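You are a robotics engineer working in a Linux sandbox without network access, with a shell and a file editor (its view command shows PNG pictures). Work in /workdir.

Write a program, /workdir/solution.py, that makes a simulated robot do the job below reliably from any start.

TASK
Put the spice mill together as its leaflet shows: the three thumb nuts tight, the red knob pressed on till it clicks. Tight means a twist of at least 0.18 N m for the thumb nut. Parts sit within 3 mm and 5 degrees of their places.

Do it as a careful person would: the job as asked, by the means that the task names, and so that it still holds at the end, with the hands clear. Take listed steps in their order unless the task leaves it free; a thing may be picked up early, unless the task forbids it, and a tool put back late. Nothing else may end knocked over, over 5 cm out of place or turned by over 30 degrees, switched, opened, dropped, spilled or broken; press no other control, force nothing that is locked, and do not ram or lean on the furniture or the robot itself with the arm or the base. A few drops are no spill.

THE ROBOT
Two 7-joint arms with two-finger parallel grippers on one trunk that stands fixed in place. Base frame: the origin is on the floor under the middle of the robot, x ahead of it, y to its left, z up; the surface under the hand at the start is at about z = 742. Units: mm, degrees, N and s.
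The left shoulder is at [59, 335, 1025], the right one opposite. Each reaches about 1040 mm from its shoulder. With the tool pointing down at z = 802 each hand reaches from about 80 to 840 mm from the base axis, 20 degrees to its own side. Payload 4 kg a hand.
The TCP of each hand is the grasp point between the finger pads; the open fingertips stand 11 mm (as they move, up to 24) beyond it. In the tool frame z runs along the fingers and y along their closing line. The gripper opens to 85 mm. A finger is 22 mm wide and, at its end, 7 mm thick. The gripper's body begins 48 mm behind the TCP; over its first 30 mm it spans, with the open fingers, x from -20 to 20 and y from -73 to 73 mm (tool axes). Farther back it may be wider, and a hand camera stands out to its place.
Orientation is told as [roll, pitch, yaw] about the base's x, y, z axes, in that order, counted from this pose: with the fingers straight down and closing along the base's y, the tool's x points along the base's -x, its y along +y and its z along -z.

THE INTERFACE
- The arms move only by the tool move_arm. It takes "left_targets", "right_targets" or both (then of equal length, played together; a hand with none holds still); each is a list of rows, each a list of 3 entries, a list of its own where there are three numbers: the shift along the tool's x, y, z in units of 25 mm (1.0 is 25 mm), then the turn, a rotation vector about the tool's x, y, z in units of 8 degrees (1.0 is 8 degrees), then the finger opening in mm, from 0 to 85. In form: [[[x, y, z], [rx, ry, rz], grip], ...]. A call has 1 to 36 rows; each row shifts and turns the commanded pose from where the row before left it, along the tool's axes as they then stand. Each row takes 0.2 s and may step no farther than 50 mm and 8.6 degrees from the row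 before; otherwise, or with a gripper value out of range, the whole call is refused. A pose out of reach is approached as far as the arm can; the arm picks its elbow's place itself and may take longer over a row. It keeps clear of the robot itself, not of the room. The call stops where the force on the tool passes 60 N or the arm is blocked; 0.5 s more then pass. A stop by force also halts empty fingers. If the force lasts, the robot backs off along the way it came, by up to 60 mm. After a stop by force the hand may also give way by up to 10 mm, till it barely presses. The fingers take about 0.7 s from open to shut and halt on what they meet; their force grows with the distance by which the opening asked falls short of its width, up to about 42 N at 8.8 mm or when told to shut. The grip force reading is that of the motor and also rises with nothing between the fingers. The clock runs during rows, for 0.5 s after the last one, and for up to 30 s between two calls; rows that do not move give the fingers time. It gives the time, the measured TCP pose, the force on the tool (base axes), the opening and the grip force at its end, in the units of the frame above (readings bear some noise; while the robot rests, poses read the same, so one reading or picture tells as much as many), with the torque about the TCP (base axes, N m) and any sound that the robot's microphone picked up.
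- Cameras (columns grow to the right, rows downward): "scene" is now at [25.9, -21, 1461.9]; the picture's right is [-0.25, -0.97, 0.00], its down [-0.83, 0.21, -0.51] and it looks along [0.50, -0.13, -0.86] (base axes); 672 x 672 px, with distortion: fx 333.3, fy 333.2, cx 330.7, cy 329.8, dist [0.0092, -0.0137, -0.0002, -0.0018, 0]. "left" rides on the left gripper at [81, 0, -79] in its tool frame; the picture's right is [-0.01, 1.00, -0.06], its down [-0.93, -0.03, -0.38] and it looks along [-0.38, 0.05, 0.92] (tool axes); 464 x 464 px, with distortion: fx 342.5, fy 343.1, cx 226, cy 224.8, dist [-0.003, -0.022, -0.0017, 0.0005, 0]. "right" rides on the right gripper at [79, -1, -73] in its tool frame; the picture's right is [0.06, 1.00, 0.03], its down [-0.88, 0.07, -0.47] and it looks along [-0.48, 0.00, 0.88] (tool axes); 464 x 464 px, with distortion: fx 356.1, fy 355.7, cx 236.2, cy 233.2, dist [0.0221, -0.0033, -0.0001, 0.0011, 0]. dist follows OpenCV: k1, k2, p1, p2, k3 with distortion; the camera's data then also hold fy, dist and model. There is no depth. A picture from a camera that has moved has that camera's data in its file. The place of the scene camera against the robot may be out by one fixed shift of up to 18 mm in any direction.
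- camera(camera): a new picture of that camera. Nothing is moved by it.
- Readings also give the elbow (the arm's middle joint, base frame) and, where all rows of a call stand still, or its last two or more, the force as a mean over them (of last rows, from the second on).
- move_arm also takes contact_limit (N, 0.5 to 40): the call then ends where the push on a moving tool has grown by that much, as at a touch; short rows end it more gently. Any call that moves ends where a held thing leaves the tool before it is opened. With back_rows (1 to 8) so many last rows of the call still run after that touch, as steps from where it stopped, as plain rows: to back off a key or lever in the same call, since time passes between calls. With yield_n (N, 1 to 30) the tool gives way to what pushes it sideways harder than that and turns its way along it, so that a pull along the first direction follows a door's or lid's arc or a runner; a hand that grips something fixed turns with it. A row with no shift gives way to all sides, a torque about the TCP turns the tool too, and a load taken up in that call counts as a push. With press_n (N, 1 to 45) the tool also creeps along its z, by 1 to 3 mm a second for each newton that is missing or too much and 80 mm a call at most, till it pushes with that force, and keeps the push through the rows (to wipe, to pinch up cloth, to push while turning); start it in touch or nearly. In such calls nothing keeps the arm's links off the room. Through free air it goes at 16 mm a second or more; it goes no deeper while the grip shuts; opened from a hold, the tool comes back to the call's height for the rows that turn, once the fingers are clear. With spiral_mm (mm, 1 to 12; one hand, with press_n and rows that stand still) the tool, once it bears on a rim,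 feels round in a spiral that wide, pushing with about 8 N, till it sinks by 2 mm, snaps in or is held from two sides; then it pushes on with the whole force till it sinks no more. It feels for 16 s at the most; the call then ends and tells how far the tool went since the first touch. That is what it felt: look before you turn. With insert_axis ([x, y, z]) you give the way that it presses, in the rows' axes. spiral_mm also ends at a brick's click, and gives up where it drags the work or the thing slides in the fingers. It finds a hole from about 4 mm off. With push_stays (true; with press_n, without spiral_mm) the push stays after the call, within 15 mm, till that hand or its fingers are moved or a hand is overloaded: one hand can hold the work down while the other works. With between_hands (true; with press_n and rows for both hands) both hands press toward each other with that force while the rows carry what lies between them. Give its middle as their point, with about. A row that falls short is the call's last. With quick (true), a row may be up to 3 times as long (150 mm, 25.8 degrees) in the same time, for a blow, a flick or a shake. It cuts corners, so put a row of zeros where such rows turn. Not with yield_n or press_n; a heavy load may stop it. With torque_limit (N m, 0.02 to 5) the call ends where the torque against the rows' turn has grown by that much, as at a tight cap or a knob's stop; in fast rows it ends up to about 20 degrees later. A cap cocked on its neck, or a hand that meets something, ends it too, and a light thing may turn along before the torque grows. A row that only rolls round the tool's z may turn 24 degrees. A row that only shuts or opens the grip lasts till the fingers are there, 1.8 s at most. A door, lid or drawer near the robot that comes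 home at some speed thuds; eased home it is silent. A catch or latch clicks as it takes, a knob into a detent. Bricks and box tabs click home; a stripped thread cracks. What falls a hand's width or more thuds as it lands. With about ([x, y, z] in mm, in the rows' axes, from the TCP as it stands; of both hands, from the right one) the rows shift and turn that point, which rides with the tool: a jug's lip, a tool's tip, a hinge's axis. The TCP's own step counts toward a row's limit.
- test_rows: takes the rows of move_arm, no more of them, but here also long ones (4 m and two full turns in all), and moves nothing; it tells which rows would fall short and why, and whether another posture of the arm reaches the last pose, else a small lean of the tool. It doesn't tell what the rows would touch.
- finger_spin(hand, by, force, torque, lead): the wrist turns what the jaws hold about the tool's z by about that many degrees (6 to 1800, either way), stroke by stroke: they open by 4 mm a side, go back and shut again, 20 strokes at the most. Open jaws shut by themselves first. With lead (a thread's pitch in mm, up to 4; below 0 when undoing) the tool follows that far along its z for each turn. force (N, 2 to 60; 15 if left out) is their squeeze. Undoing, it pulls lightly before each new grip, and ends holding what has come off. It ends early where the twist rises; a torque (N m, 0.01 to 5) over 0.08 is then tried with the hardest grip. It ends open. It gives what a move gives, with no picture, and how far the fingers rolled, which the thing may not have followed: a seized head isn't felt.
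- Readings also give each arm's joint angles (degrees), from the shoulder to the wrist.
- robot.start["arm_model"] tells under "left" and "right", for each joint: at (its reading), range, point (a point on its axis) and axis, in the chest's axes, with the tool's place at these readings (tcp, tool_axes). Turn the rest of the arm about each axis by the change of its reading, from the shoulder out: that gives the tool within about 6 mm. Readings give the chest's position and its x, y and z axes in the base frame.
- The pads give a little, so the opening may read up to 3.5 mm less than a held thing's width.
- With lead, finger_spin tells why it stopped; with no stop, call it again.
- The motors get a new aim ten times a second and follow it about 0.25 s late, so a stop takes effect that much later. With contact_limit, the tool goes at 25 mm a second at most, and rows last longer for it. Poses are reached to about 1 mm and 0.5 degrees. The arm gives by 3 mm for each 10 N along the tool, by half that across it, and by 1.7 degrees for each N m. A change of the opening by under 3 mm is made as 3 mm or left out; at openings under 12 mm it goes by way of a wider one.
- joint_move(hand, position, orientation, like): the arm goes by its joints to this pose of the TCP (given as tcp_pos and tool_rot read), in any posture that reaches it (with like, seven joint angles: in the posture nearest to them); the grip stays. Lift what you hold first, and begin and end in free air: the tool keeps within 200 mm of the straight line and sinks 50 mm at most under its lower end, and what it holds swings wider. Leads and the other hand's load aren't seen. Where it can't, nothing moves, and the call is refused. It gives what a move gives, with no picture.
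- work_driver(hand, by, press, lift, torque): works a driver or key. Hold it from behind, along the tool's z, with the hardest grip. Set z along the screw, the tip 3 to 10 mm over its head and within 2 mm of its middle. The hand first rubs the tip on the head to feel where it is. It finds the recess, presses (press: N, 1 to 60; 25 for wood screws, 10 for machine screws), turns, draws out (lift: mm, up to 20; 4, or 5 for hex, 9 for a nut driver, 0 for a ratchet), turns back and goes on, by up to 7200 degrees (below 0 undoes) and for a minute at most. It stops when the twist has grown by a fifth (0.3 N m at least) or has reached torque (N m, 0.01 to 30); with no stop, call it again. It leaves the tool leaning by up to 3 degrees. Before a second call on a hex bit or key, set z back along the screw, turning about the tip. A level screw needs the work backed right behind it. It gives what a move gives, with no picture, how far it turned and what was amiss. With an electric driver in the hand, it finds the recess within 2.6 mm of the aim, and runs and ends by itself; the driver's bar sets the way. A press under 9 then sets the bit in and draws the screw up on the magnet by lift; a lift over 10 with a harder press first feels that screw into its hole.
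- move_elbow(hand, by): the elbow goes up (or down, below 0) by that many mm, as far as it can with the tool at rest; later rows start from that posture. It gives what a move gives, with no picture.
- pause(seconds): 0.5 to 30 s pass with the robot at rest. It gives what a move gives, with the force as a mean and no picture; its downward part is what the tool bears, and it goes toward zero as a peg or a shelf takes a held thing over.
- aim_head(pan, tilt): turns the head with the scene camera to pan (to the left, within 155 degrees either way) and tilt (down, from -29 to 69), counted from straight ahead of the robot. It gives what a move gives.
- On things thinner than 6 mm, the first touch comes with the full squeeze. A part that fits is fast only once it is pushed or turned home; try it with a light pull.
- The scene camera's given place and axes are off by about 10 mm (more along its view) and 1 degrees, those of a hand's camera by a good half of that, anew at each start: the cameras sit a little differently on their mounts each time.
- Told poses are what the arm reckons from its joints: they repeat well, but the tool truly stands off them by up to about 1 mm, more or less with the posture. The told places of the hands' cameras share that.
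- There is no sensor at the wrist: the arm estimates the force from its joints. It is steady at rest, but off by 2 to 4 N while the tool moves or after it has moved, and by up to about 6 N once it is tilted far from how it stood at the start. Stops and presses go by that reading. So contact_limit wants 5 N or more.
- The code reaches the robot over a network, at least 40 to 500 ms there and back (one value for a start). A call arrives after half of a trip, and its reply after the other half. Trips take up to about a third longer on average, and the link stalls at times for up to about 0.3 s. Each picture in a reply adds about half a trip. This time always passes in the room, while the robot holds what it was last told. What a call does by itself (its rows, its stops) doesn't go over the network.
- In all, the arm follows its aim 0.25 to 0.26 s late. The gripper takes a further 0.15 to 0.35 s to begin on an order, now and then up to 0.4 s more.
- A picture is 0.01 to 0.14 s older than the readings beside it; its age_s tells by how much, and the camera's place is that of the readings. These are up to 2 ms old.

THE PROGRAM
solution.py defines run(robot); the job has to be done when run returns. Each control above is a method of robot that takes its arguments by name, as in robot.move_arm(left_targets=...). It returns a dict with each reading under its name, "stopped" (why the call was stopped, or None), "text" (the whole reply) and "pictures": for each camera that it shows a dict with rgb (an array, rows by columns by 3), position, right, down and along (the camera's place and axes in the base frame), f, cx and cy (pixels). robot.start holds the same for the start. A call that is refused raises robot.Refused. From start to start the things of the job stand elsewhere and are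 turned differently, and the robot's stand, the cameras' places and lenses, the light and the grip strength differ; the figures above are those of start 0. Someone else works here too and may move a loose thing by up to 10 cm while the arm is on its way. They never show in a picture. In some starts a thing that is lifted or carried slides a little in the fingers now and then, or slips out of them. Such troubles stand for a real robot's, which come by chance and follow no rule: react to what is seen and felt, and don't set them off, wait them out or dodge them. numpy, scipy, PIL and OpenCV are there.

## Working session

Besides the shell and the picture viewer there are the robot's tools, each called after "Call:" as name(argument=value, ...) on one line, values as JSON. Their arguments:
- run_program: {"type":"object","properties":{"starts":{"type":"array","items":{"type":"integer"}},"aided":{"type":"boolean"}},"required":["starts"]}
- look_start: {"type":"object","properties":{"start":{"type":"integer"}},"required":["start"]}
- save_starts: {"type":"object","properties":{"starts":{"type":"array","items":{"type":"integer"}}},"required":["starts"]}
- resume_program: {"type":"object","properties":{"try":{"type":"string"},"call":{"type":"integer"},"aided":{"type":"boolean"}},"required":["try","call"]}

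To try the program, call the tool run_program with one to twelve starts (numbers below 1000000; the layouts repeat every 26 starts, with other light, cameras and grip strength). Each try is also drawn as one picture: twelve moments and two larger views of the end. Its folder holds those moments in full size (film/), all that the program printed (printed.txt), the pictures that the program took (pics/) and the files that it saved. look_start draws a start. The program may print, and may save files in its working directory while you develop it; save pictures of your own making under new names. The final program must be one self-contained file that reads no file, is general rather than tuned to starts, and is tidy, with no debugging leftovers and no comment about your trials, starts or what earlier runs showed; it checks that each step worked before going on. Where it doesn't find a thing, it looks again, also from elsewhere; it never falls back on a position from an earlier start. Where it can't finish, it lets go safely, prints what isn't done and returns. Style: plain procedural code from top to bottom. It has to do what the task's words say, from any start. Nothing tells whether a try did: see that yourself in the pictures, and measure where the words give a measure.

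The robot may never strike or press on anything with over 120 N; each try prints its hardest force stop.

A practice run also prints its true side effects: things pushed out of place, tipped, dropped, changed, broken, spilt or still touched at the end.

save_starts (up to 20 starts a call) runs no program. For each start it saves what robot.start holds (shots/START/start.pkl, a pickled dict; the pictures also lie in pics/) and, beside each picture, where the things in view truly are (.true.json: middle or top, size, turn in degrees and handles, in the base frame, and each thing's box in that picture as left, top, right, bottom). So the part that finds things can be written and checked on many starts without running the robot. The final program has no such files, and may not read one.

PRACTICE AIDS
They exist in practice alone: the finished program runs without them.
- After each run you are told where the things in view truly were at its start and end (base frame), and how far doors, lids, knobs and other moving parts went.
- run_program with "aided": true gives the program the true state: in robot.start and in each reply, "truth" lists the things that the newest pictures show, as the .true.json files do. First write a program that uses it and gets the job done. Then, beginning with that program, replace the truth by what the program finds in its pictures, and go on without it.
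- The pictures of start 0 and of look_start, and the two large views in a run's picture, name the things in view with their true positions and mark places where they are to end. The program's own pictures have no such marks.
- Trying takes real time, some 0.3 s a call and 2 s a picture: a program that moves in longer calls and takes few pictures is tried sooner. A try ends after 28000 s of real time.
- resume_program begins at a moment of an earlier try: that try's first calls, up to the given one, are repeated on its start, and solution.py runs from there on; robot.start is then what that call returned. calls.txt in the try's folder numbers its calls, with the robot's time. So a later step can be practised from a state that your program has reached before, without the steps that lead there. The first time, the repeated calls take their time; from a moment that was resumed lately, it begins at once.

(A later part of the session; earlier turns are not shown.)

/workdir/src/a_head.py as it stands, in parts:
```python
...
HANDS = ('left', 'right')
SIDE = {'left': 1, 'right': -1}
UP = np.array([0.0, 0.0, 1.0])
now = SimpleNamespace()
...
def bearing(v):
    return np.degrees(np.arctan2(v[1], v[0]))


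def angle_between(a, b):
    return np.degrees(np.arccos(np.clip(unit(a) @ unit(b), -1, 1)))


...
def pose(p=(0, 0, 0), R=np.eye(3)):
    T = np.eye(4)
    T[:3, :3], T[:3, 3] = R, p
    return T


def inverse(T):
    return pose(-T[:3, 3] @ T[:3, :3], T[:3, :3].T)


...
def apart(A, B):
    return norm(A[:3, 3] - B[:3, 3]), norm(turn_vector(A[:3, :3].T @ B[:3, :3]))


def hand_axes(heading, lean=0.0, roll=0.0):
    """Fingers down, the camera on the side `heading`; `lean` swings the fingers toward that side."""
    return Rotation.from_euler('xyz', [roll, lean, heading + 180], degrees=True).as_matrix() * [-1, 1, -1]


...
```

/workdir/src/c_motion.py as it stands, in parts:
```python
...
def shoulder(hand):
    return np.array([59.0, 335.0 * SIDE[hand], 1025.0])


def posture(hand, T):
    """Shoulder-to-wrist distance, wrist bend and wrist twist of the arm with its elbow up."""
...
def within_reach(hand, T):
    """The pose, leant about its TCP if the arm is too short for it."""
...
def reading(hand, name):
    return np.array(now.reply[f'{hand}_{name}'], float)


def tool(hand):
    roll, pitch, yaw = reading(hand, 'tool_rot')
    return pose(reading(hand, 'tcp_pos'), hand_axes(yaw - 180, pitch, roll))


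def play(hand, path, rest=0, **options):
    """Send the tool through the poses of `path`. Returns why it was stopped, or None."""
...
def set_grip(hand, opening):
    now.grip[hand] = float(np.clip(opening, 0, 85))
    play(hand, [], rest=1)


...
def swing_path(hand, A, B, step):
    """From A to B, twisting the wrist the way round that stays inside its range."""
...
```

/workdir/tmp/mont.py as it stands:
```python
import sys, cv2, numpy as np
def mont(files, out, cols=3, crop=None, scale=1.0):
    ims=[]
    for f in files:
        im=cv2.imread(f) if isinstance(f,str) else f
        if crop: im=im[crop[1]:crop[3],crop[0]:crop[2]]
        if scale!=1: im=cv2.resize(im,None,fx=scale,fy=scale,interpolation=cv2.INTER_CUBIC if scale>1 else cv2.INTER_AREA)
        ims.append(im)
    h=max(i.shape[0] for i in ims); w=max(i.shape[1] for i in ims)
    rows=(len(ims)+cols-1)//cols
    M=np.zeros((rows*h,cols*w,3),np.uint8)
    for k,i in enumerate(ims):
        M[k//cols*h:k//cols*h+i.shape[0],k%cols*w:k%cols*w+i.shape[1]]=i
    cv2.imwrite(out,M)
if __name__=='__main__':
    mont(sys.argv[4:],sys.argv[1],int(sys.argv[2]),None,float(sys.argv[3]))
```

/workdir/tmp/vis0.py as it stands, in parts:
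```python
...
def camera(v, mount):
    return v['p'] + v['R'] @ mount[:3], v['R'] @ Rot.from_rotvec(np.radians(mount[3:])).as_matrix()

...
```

View /workdir/start0/pics/000_scene.png

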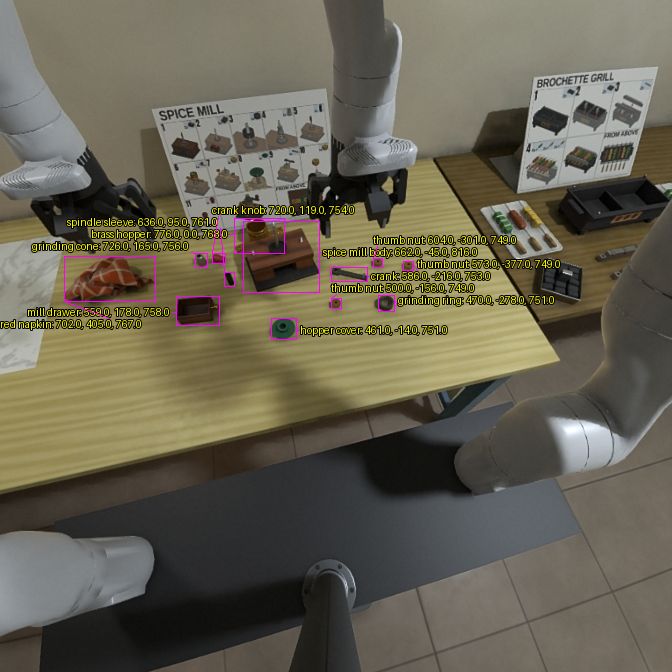

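```bash
cd /workdir && python tmp/mont.py tmp/m1.png 3 1.0 runs/003_start0/leaf[0-5].png
```

```text
(no output)
```

View /workdir/tmp/m1.png

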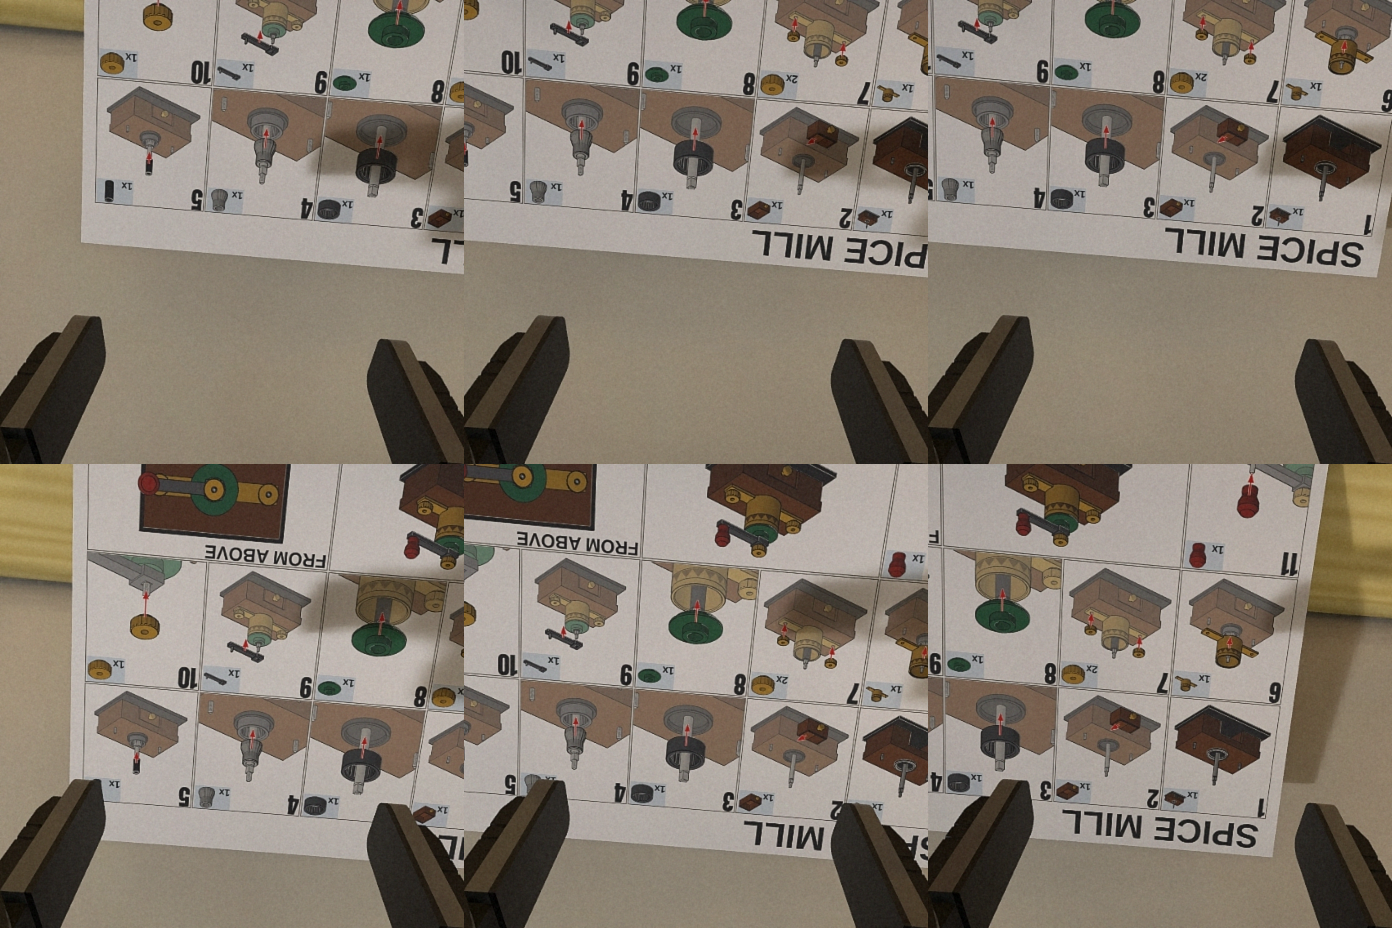

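```bash
cd /workdir && cat > tmp/v1.py <<'E'
import pickle,sys,glob,cv2,numpy as np
sys.path.insert(0,'tmp')
from mont import mont
ims=[]
for s in list(range(13))+[26,27,52]:
    im=cv2.imread(glob.glob(f'shots/{s}/pics/*scene.png')[0])
    ims.append(im[200:420,170:570])
mont(ims,'tmp/m1.png',4)
E
python tmp/v1.py
```

```text
(no output)
```

View /workdir/tmp/m1.png

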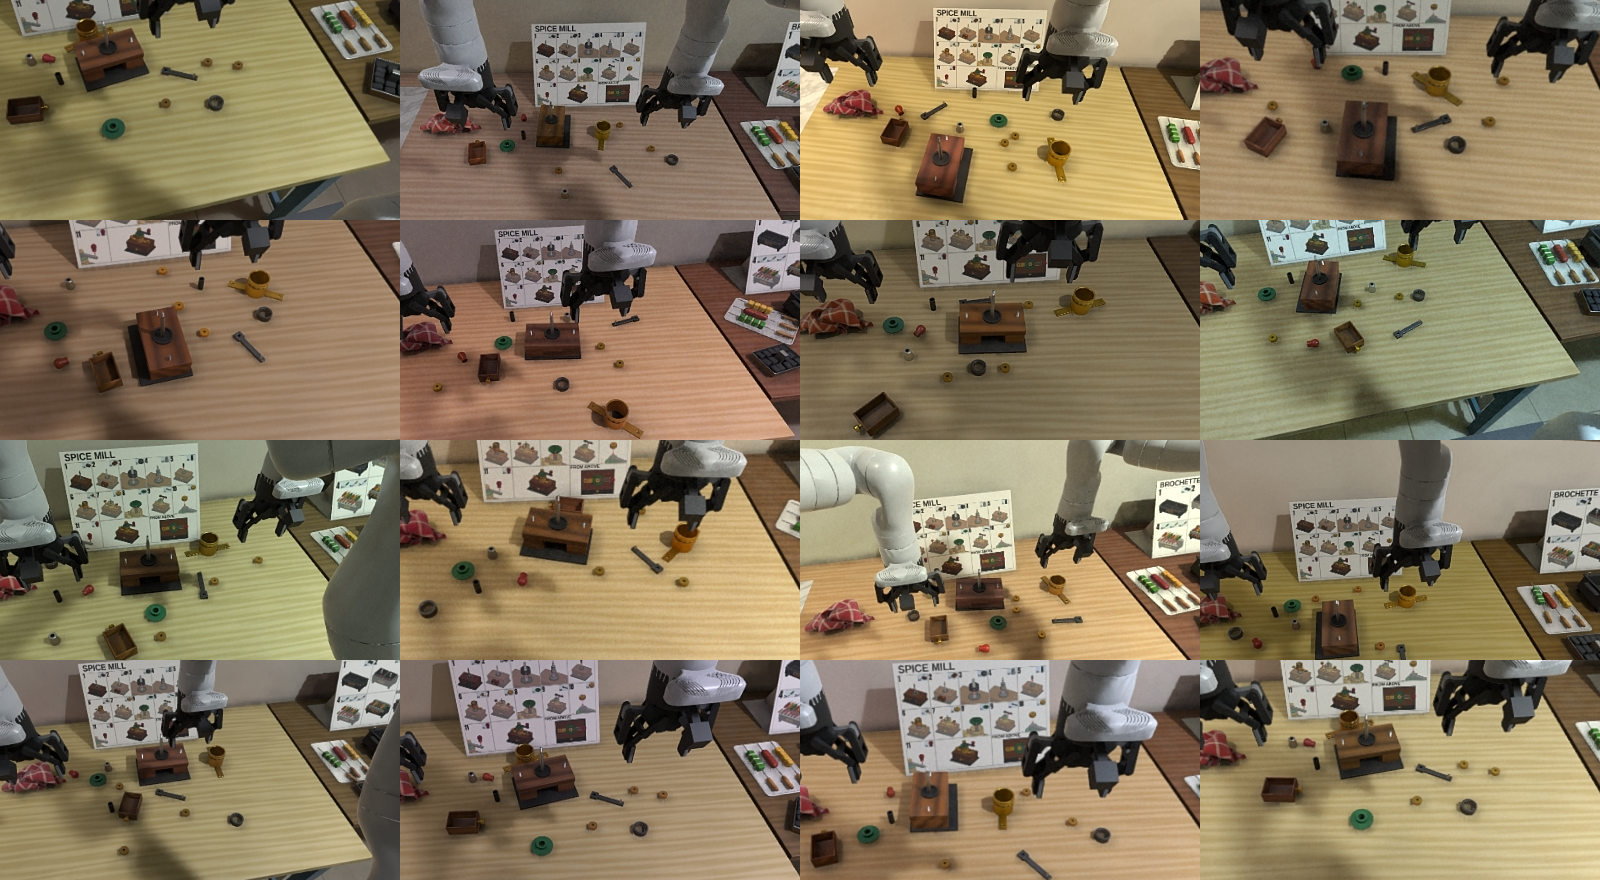

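```bash
cd /workdir && cat tmp/handgrid.py; ls runs/007_start0 runs/008_start0 runs/006_start2 | tr '\n' ' '; cat runs/007_start0/printed.txt | head -20
```

```text
import sys,glob; sys.path.insert(0,'/workdir/tmp')
from vis0 import *
from mont import mont
out=[]
for n,ax in (('a',0),('b',1),('c',1),('d',1)):
    d=pickle.load(open(f'/workdir/runs/008_start0/{n}.pkl','rb')); v=make_view(d['pic'],'right')
    st=d['state']; p=np.array(st['left_tcp_pos']); R=Rot.from_euler('xyz',st['left_tool_rot'],degrees=True).as_matrix()@np.diag([-1,1,-1.])
    u,z=np.meshgrid(np.arange(-360,360)/3,np.arange(-600,120)/3)
    P=np.zeros((u.size,3)); P[:,ax]=u.ravel(); P[:,2]=z.ravel()
    uv=project(v,(P@R.T+p-v['p'])@v['R']).astype(np.float32).reshape(*u.shape,2)
    im=cv2.remap((255*(v['rgb'][:,:,::-1]/255.)**.55).astype(np.uint8),uv[...,0],uv[...,1],cv2.INTER_CUBIC)
    for k in range(0,720,60):
        im[k,::4]=(0,255,255); im[::4,k]=(0,255,255)
        cv2.putText(im,str(k//3-200),(0,k),0,.45,(0,0,255)); cv2.putText(im,str(k//3-120),(k,712),0,.45,(0,0,255))
    out.append(im)
mont(out,'/workdir/tmp/m1.png',2)
runs/006_start2: body_0_00.pkl body_0_01.pkl body_0_02.pkl body_0_03.pkl body_0_11.pkl body_0_13.pkl body_0_14.pkl calls.txt cover_8_01.pkl cover_8_02.pkl cover_8_06.pkl crank_4_00.pkl crank_4_01.pkl crank_4_02.pkl crank_4_03.pkl crank_4_04.pkl drawer_1_00.pkl drawer_1_01.pkl drawer_1_02.pkl drawer_1_03.pkl drawer_1_04.pkl film film.png hopper_7_00.pkl hopper_7_01.pkl hopper_7_02.pkl hopper_7_03.pkl hopper_7_04.pkl hopper_7_06.pkl knob_5_00.pkl knob_5_02.pkl knob_5_03.pkl knob_5_04.pkl knob_5_06.pkl nut_10_00.pkl nut_10_02.pkl nut_11_00.pkl pics printed.txt ring_6_00.pkl ring_6_01.pkl ring_6_02.pkl ring_6_03.pkl ring_6_04.pkl ring_6_06.pkl solution.py  runs/007_start0: a.pkl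 b.pkl c.pkl calls.txt d.pkl e.pkl film film.png pics printed.txt solution.py  runs/008_start0: a.pkl a2.pkl b.pkl c.pkl calls.txt d.pkl e.pkl film film.png pics printed.txt solution.py before [673.6 -43.8 853.2] [98.  -0.1 -0.1] [0.2, -0.9, -0.9] [0.07, 0.12, 0.1] 40.3 0.0 ["right joints allow a turn about the tool's z of: [260.0, -120.0]"]
shut [672.5 -44.1 853.3] [98.1 -0.1 -0.3] [-2.1, -1.4, -0.7] [0.11, 0.15, 0.03] 9.5 41.7 ["right joints allow a turn about the tool's z of: [260.0, -120.0]"]
  off right [673.88 -43.33 877.  ] [-262.    0.    0.] [ -2.98  -1.47 -23.1 ] [ 0.  -0.4 -1.1] ["right joints allow a turn about the tool's z of: [260.0, -110.0]"]
lift [670.9 -44.8 853.9] [98.  -0.4 -1.1] [0.2, 0.1, -13.0] [0.03, -0.38, -0.05] 9.5 42.0 ["right joints allow a turn about the tool's z of: [260.0, -110.0]"]
{'name': 'spice mill body', 'centre': [660.0, -46.0, 817.0], 'size': [174.0, 126.0, 149.0], 'yaw': -83.0, 'tilt': 1, 'foot_top_z': [742.0, 892.0]}
  off right [583.88 -43.33 877.  ] [63.  0.  0.] [ 2.02  1.53 20.6 ] [0.1 0.7 0.5] ["right joints allow a turn about the tool's z of: [240.0, -170.0]"]
moved [585.9 -41.8 897.6] [63.1  0.7  0.5] [-0.8, 0.4, -18.2] [-0.14, -0.11, 0.08] 9.5 41.8 ["right joints allow a turn about the tool's z of: [240.0, -170.0]"]
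down [585.1 -44.2 854.3] [63.1  0.7  0.4] [-0.3, -0.1, -15.6] [0.09, 0.14, 0.06] 9.5 42.0 ["right joints allow a turn about the tool's z of: [240.0, -170.0]"]
open [584.6 -44.6 853.2] [63.1  0.7  0.8] [-1.4, -0.4, -0.6] [0.0, -0.09, 0.09] 40.0 0.1 ["right joints allow a turn about the tool's z of: [240.0, -170.0]"]
{'name': 'spice mill body', 'centre': [576.0, -41.0, 816.0], 'size': [174.0, 126.0, 149.0], 'yaw': -109.0, 'tilt': 0, 'foot_top_z': [742.0, 891.0]}
```

```bash
cd /workdir && cat > tmp/collect.py <<'E'

import pickle
def fly(hand, T):
    play(hand, swing_path(hand, now.aim[hand], T, 40), rest=1)
    if apart(T, tool(hand))[0] > 3: print(hand, np.round(T[:3,3]), np.round(apart(T, tool(hand)),1), np.round(posture(hand, T)), reading(hand, 'joint angles'))

def run(robot):
    now.robot, now.reply = robot, robot.start
    now.aim = {h: tool(h) for h in HANDS}
    now.grip = {h: 85.0 for h in HANDS}
    truth = list(robot.start['truth'])
    b = [t for t in truth if t['name'].endswith('body')][0]
    mount = {}
    for h in HANDS:
        p = robot.start['pictures'][h]
        mount[h] = inverse(tool(h)) @ pose(p['position'], Rotation.from_matrix(np.c_[p['right'], p['down'], p['along']]).as_matrix())
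    park = {h: pose([330, 480 * SIDE[h], 1040], hand_axes(0)) for h in HANDS}
    for h in HANDS:
        fly(h, park[h])
    data = []
    def snap(h, tag):
        r = robot.camera(camera=h)
        truth.extend(r['truth'])
        data.append({'tag': tag, 'hand': h, 'pic': r['pictures'][h], 'tool': tool(h), 'opening': float(reading(h, 'opening'))})
    for h, spots in (('left', [(450, 380), (710, 380), (710, 210), (710, 40), (450, 40), (450, 210)]), ('right', [(450, -450), (710, -450), (710, -290), (710, -130), (450, -130), (450, -290)])):
        for x, y in spots:
            R = hand_axes(0, angle_between(mount[h][:3, 2], UP))
            fly(h, pose(np.array([x, y, 1072]) - R @ mount[h][:3, 3], R))
            snap(h, 'survey')
        for w in (55, 25, 0):
            set_grip(h, w); snap(h, 'fingers')
        set_grip(h, 85)
        c = np.array(b['centre']); c[2] = 812
        az = bearing(c - shoulder(h))
        for dh, lean in ((-110, 0), (-35, 28), (20, -12), (100, 10)):
            R = hand_axes(az + dh, lean)
            for k in range(4):
                T = pose(c - R @ (mount[h][:3, 3] + mount[h][:3, :3] @ [0, -25, 235]), R)
                T[2, 3] = max(T[2, 3], 950)
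                R = within_reach(h, T)[:3, :3]
            fly(h, within_reach(h, T))
            snap(h, 'body')
        fly(h, park[h])
    pickle.dump({'views': data, 'truth': list({(t['name'], tuple(t['centre'])): t for t in truth}.values())}, open('data.pkl', 'wb'))
E
cat src/a_head.py src/c_motion.py tmp/collect.py > solution.py
```

```text
(no output)
```

Call:
run_program(starts=[26,29,6,10,11,12], aided=true)

```text
start 26: the program ran to its end; ended at 95 s after 58 calls; force stops 0; side effects: none; picture: runs/011_start26/film.png
truly, at the start (base frame, mm): spice mill body middle [662.0, -45.0, 816.0], turned -82.0 degrees; mill drawer middle [559.0, 178.0, 758.0], turned -6.0 degrees; grinding ring middle [470.0, -278.0, 751.0], turned -78.0 degrees; grinding cone middle [726.0, 165.0, 756.0], turned 158.0 degrees; brass hopper middle [776.0, 0.0, 768.0], turned 109.0 degrees; spindle sleeve middle [636.0, 95.0, 761.0], turned 107.0 degrees; hopper cover middle [461.0, -14.0, 751.0], turned -44.0 degrees; crank middle [586.0, -216.0, 753.0], turned -121.0 degrees; thumb nut middle [604.0, -301.0, 749.0], turned 150.0 degrees; thumb nut middle [500.0, -156.0, 749.0], turned -10.0 degrees; thumb nut middle [573.0, -377.0, 749.0], turned -157.0 degrees; crank knob middle [720.0, 119.0, 754.0], turned -111.0 degrees; red napkin middle [702.0, 405.0, 767.0], its own corners [[750.0, 496.0, 743.0], [680.0, 435.0, 742.0], [686.0, 292.0, 742.0], [756.0, 444.0, 742.0]], 17% lying open
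truly, at the end (base frame, mm): spice mill body middle [662.0, -45.0, 816.0], turned -82.0 degrees; mill drawer middle [559.0, 178.0, 758.0], turned -6.0 degrees; grinding ring middle [470.0, -278.0, 751.0], turned -78.0 degrees; grinding cone middle [726.0, 165.0, 756.0], turned 158.0 degrees; brass hopper middle [776.0, 0.0, 768.0], turned 109.0 degrees; spindle sleeve middle [636.0, 95.0, 761.0], turned 107.0 degrees; hopper cover middle [461.0, -14.0, 751.0], turned -44.0 degrees; crank middle [586.0, -216.0, 753.0], turned -121.0 degrees; thumb nut middle [604.0, -301.0, 749.0], turned 150.0 degrees; thumb nut middle [500.0, -156.0, 749.0], turned -10.0 degrees; thumb nut middle [573.0, -377.0, 749.0], turned -157.0 degrees; crank knob middle [720.0, 119.0, 754.0], turned -111.0 degrees; charcoal basket middle [422.0, -739.0, 767.0], turned -38.0 degrees

start 29: the program ran to its end; ended at 82 s after 58 calls; force stops 0; side effects: none; picture: runs/011_start29/film.png
truly, at the start (base frame, mm): spice mill body middle [518.0, 89.0, 816.0], turned 4.0 degrees; mill drawer middle [504.0, 333.0, 754.0], turned 71.0 degrees; grinding ring middle [546.0, -121.0, 745.0], turned 72.0 degrees; grinding cone middle [551.0, 201.0, 751.0], turned -172.0 degrees; brass hopper middle [733.0, -67.0, 764.0], turned 54.0 degrees; spindle sleeve middle [772.0, 78.0, 757.0], turned -73.0 degrees; hopper cover middle [754.0, 170.0, 746.0], turned 97.0 degrees; crank middle [605.0, -58.0, 747.0], turned 121.0 degrees; thumb nut middle [781.0, -246.0, 743.0], turned 105.0 degrees; thumb nut middle [631.0, -202.0, 743.0], turned 64.0 degrees; thumb nut middle [601.0, 354.0, 743.0], turned -172.0 degrees; crank knob middle [769.0, 276.0, 749.0], turned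 40.0 degrees; red napkin middle [660.0, 528.0, 761.0], its own corners [[696.0, 625.0, 738.0], [634.0, 555.0, 737.0], [659.0, 414.0, 737.0], [709.0, 574.0, 737.0]], 17% lying open
truly, at the end (base frame, mm): spice mill body middle [518.0, 89.0, 816.0], turned 4.0 degrees; mill drawer middle [504.0, 333.0, 754.0], turned 71.0 degrees; grinding ring middle [546.0, -121.0, 745.0], turned 72.0 degrees; grinding cone middle [551.0, 201.0, 751.0], turned -172.0 degrees; brass hopper middle [733.0, -67.0, 764.0], turned 54.0 degrees; spindle sleeve middle [772.0, 78.0, 757.0], turned -73.0 degrees; hopper cover middle [754.0, 170.0, 746.0], turned 97.0 degrees; crank middle [605.0, -58.0, 747.0], turned 121.0 degrees; thumb nut middle [781.0, -246.0, 743.0], turned 105.0 degrees; thumb nut middle [631.0, -202.0, 743.0], turned 64.0 degrees; thumb nut middle [601.0, 354.0, 743.0], turned -172.0 degrees; crank knob middle [769.0, 276.0, 749.0], turned 40.0 degrees; red napkin middle [660.0, 528.0, 761.0], its own corners [[696.0, 625.0, 738.0], [634.0, 555.0, 737.0], [659.0, 414.0, 737.0], [709.0, 574.0, 737.0]], 17% lying open; charcoal basket middle [553.0, -718.0, 760.0], turned -76.0 degrees

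start 6: the program ran to its end; ended at 90 s after 58 calls; force stops 0; side effects: none; picture: runs/011_start6/film.png
truly, at the start (base frame, mm): spice mill body middle [630.0, -9.0, 813.0], turned -86.0 degrees; mill drawer middle [363.0, 261.0, 752.0], turned -134.0 degrees; grinding ring middle [510.0, 24.0, 744.0], turned -45.0 degrees; grinding cone middle [544.0, 211.0, 750.0], turned 52.0 degrees; brass hopper middle [742.0, -271.0, 763.0], turned -70.0 degrees; spindle sleeve middle [722.0, 164.0, 755.0], turned 116.0 degrees; hopper cover middle [650.0, 271.0, 744.0], turned -133.0 degrees; crank middle [753.0, 36.0, 746.0], turned -78.0 degrees; thumb nut middle [741.0, -120.0, 742.0], turned -77.0 degrees; thumb nut middle [479.0, 101.0, 742.0], turned 160.0 degrees; thumb nut middle [512.0, -46.0, 742.0], turned -39.0 degrees; crank knob middle [627.0, 191.0, 747.0], turned 146.0 degrees; red napkin middle [648.0, 442.0, 759.0], its own corners [[685.0, 539.0, 736.0], [622.0, 469.0, 735.0], [647.0, 328.0, 735.0], [698.0, 488.0, 735.0]], 17% lying open
truly, at the end (base frame, mm): spice mill body middle [630.0, -9.0, 813.0], turned -86.0 degrees; mill drawer middle [363.0, 261.0, 752.0], turned -134.0 degrees; grinding ring middle [510.0, 24.0, 744.0], turned -45.0 degrees; grinding cone middle [544.0, 211.0, 750.0], turned 52.0 degrees; brass hopper middle [742.0, -271.0, 763.0], turned -70.0 degrees; spindle sleeve middle [722.0, 164.0, 755.0], turned 116.0 degrees; hopper cover middle [650.0, 271.0, 744.0], turned -133.0 degrees; crank middle [753.0, 36.0, 746.0], turned -78.0 degrees; thumb nut middle [741.0, -120.0, 742.0], turned -77.0 degrees; thumb nut middle [479.0, 101.0, 742.0], turned 160.0 degrees; thumb nut middle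 [512.0, -46.0, 742.0], turned -39.0 degrees; crank knob middle [627.0, 191.0, 747.0], turned 146.0 degrees; red napkin middle [648.0, 442.0, 759.0], its own corners [[685.0, 539.0, 736.0], [622.0, 469.0, 735.0], [647.0, 328.0, 735.0], [698.0, 488.0, 735.0]], 17% lying open

start 10: the program ran to its end; ended at 97 s after 58 calls; force stops 0; side effects: none; picture: runs/011_start10/film.png
truly, at the start (base frame, mm): spice mill body middle [674.0, -140.0, 817.0], turned 81.0 degrees; mill drawer middle [546.0, 20.0, 758.0], turned -93.0 degrees; grinding ring middle [629.0, 102.0, 750.0], turned -93.0 degrees; grinding cone middle [715.0, 41.0, 756.0], turned -153.0 degrees; brass hopper middle [650.0, -428.0, 769.0], turned 14.0 degrees; spindle sleeve middle [749.0, 141.0, 761.0], turned -11.0 degrees; hopper cover middle [542.0, -177.0, 751.0], turned -73.0 degrees; crank middle [506.0, -406.0, 752.0], turned 83.0 degrees; thumb nut middle [631.0, -269.0, 748.0], turned -44.0 degrees; thumb nut middle [467.0, -301.0, 748.0], turned -52.0 degrees; thumb nut middle [581.0, -254.0, 748.0], turned -46.0 degrees; crank knob middle [454.0, -110.0, 753.0], turned 73.0 degrees; red napkin middle [662.0, 348.0, 766.0], its own corners [[710.0, 440.0, 743.0], [640.0, 378.0, 742.0], [646.0, 236.0, 742.0], [716.0, 388.0, 742.0]], 17% lying open
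truly, at the end (base frame, mm): spice mill body middle [674.0, -140.0, 817.0], turned 81.0 degrees; mill drawer middle [546.0, 20.0, 758.0], turned -93.0 degrees; grinding ring middle [629.0, 102.0, 750.0], turned -93.0 degrees; grinding cone middle [715.0, 41.0, 756.0], turned -153.0 degrees; brass hopper middle [650.0, -428.0, 769.0], turned 14.0 degrees; spindle sleeve middle [749.0, 141.0, 761.0], turned -11.0 degrees; hopper cover middle [542.0, -177.0, 751.0], turned -73.0 degrees; crank middle [506.0, -406.0, 752.0], turned 83.0 degrees; thumb nut middle [631.0, -269.0, 748.0], turned -44.0 degrees; thumb nut middle [467.0, -301.0, 748.0], turned -52.0 degrees; thumb nut middle [581.0, -254.0, 748.0], turned -46.0 degrees; crank knob middle [454.0, -110.0, 753.0], turned 73.0 degrees

start 11: the program ran to its end; ended at 81 s after 58 calls; force stops 0; side effects: none; picture: runs/011_start11/film.png
truly, at the start (base frame, mm): spice mill body middle [583.0, -21.0, 817.0], turned 176.0 degrees; mill drawer middle [422.0, 75.0, 755.0], turned -34.0 degrees; grinding ring middle [632.0, 294.0, 747.0], turned 141.0 degrees; grinding cone middle [632.0, 107.0, 753.0], turned 176.0 degrees; brass hopper middle [678.0, -278.0, 766.0], turned 96.0 degrees; spindle sleeve middle [690.0, 174.0, 758.0], turned -116.0 degrees; hopper cover middle [721.0, 120.0, 748.0], turned -152.0 degrees; crank middle [450.0, -208.0, 749.0], turned 176.0 degrees; thumb nut middle [740.0, 38.0, 745.0], turned 144.0 degrees; thumb nut middle [761.0, -117.0, 745.0], turned 59.0 degrees; thumb nut middle [506.0, -149.0, 745.0], turned 115.0 degrees; crank knob middle [579.0, 222.0, 750.0], turned 29.0 degrees; red napkin middle [726.0, 398.0, 762.0], its own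 corners [[780.0, 487.0, 739.0], [706.0, 429.0, 738.0], [705.0, 286.0, 738.0], [783.0, 435.0, 738.0]], 17% lying open
truly, at the end (base frame, mm): spice mill body middle [583.0, -21.0, 817.0], turned 176.0 degrees; mill drawer middle [422.0, 75.0, 755.0], turned -34.0 degrees; grinding ring middle [632.0, 294.0, 747.0], turned 141.0 degrees; grinding cone middle [632.0, 107.0, 753.0], turned 176.0 degrees; brass hopper middle [678.0, -278.0, 766.0], turned 96.0 degrees; spindle sleeve middle [690.0, 174.0, 758.0], turned -116.0 degrees; hopper cover middle [721.0, 120.0, 748.0], turned -152.0 degrees; crank middle [450.0, -208.0, 749.0], turned 176.0 degrees; thumb nut middle [740.0, 38.0, 745.0], turned 144.0 degrees; thumb nut middle [761.0, -117.0, 745.0], turned 59.0 degrees; thumb nut middle [506.0, -149.0, 745.0], turned 115.0 degrees; crank knob middle [579.0, 222.0, 750.0], turned 29.0 degrees; charcoal basket middle [384.0, -771.0, 761.0], turned -94.0 degrees

start 12: the program ran to its end; ended at 83 s after 58 calls; force stops 0; side effects: none; picture: runs/011_start12/film.png
truly, at the start (base frame, mm): spice mill body middle [685.0, -140.0, 829.0], turned -92.0 degrees; mill drawer middle [523.0, 2.0, 766.0], turned -112.0 degrees; grinding ring middle [409.0, -330.0, 757.0], turned 169.0 degrees; grinding cone middle [727.0, 60.0, 763.0], turned 109.0 degrees; brass hopper middle [681.0, -350.0, 777.0], turned 177.0 degrees; spindle sleeve middle [535.0, 62.0, 769.0], turned -114.0 degrees; hopper cover middle [677.0, 101.0, 758.0], turned -97.0 degrees; crank middle [555.0, -143.0, 759.0], turned -119.0 degrees; thumb nut middle [627.0, 27.0, 755.0], turned 56.0 degrees; thumb nut middle [380.0, 38.0, 755.0], turned -59.0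 degrees; thumb nut middle [470.0, -175.0, 755.0], turned -60.0 degrees; crank knob middle [718.0, 185.0, 760.0], turned 39.0 degrees; red napkin middle [712.0, 327.0, 772.0], its own corners [[763.0, 417.0, 749.0], [691.0, 358.0, 748.0], [694.0, 215.0, 748.0], [768.0, 365.0, 748.0]], 17% lying open
truly, at the end (base frame, mm): spice mill body middle [685.0, -140.0, 829.0], turned -92.0 degrees; mill drawer middle [523.0, 2.0, 766.0], turned -112.0 degrees; grinding ring middle [409.0, -330.0, 757.0], turned 169.0 degrees; grinding cone middle [727.0, 60.0, 763.0], turned 109.0 degrees; brass hopper middle [681.0, -350.0, 777.0], turned 177.0 degrees; spindle sleeve middle [535.0, 62.0, 769.0], turned -114.0 degrees; hopper cover middle [677.0, 101.0, 758.0], turned -97.0 degrees; crank middle [555.0, -143.0, 759.0], turned -119.0 degrees; thumb nut middle [627.0, 27.0, 755.0], turned 56.0 degrees; thumb nut middle [380.0, 38.0, 755.0], turned -59.0 degrees; thumb nut middle [470.0, -175.0, 755.0], turned -60.0 degrees; crank knob middle [718.0, 185.0, 760.0], turned 39.0 degrees
```

```bash
cd /workdir && cat > tmp/v1.py <<'E'
import pickle,sys,glob,cv2,numpy as np
sys.path.insert(0,'tmp')
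from mont import mont
d=pickle.load(open('runs/011_start10/data.pkl','rb'))
V=d['views']
ims=[]
for i in (5,6,7,8,18,20):
    v=V[i]; print(v['tag'],v['opening'])
    im=v['pic']['rgb'][250:,:,::-1]
    ims.append((255*(im/255.)**.6).astype(np.uint8))
mont(ims,'tmp/m1.png',2,scale=1.6)
E
python tmp/v1.py
```

```text
survey 85.1
fingers 55.0
fingers 25.3
fingers 0.0
survey 85.1
fingers 25.3
```

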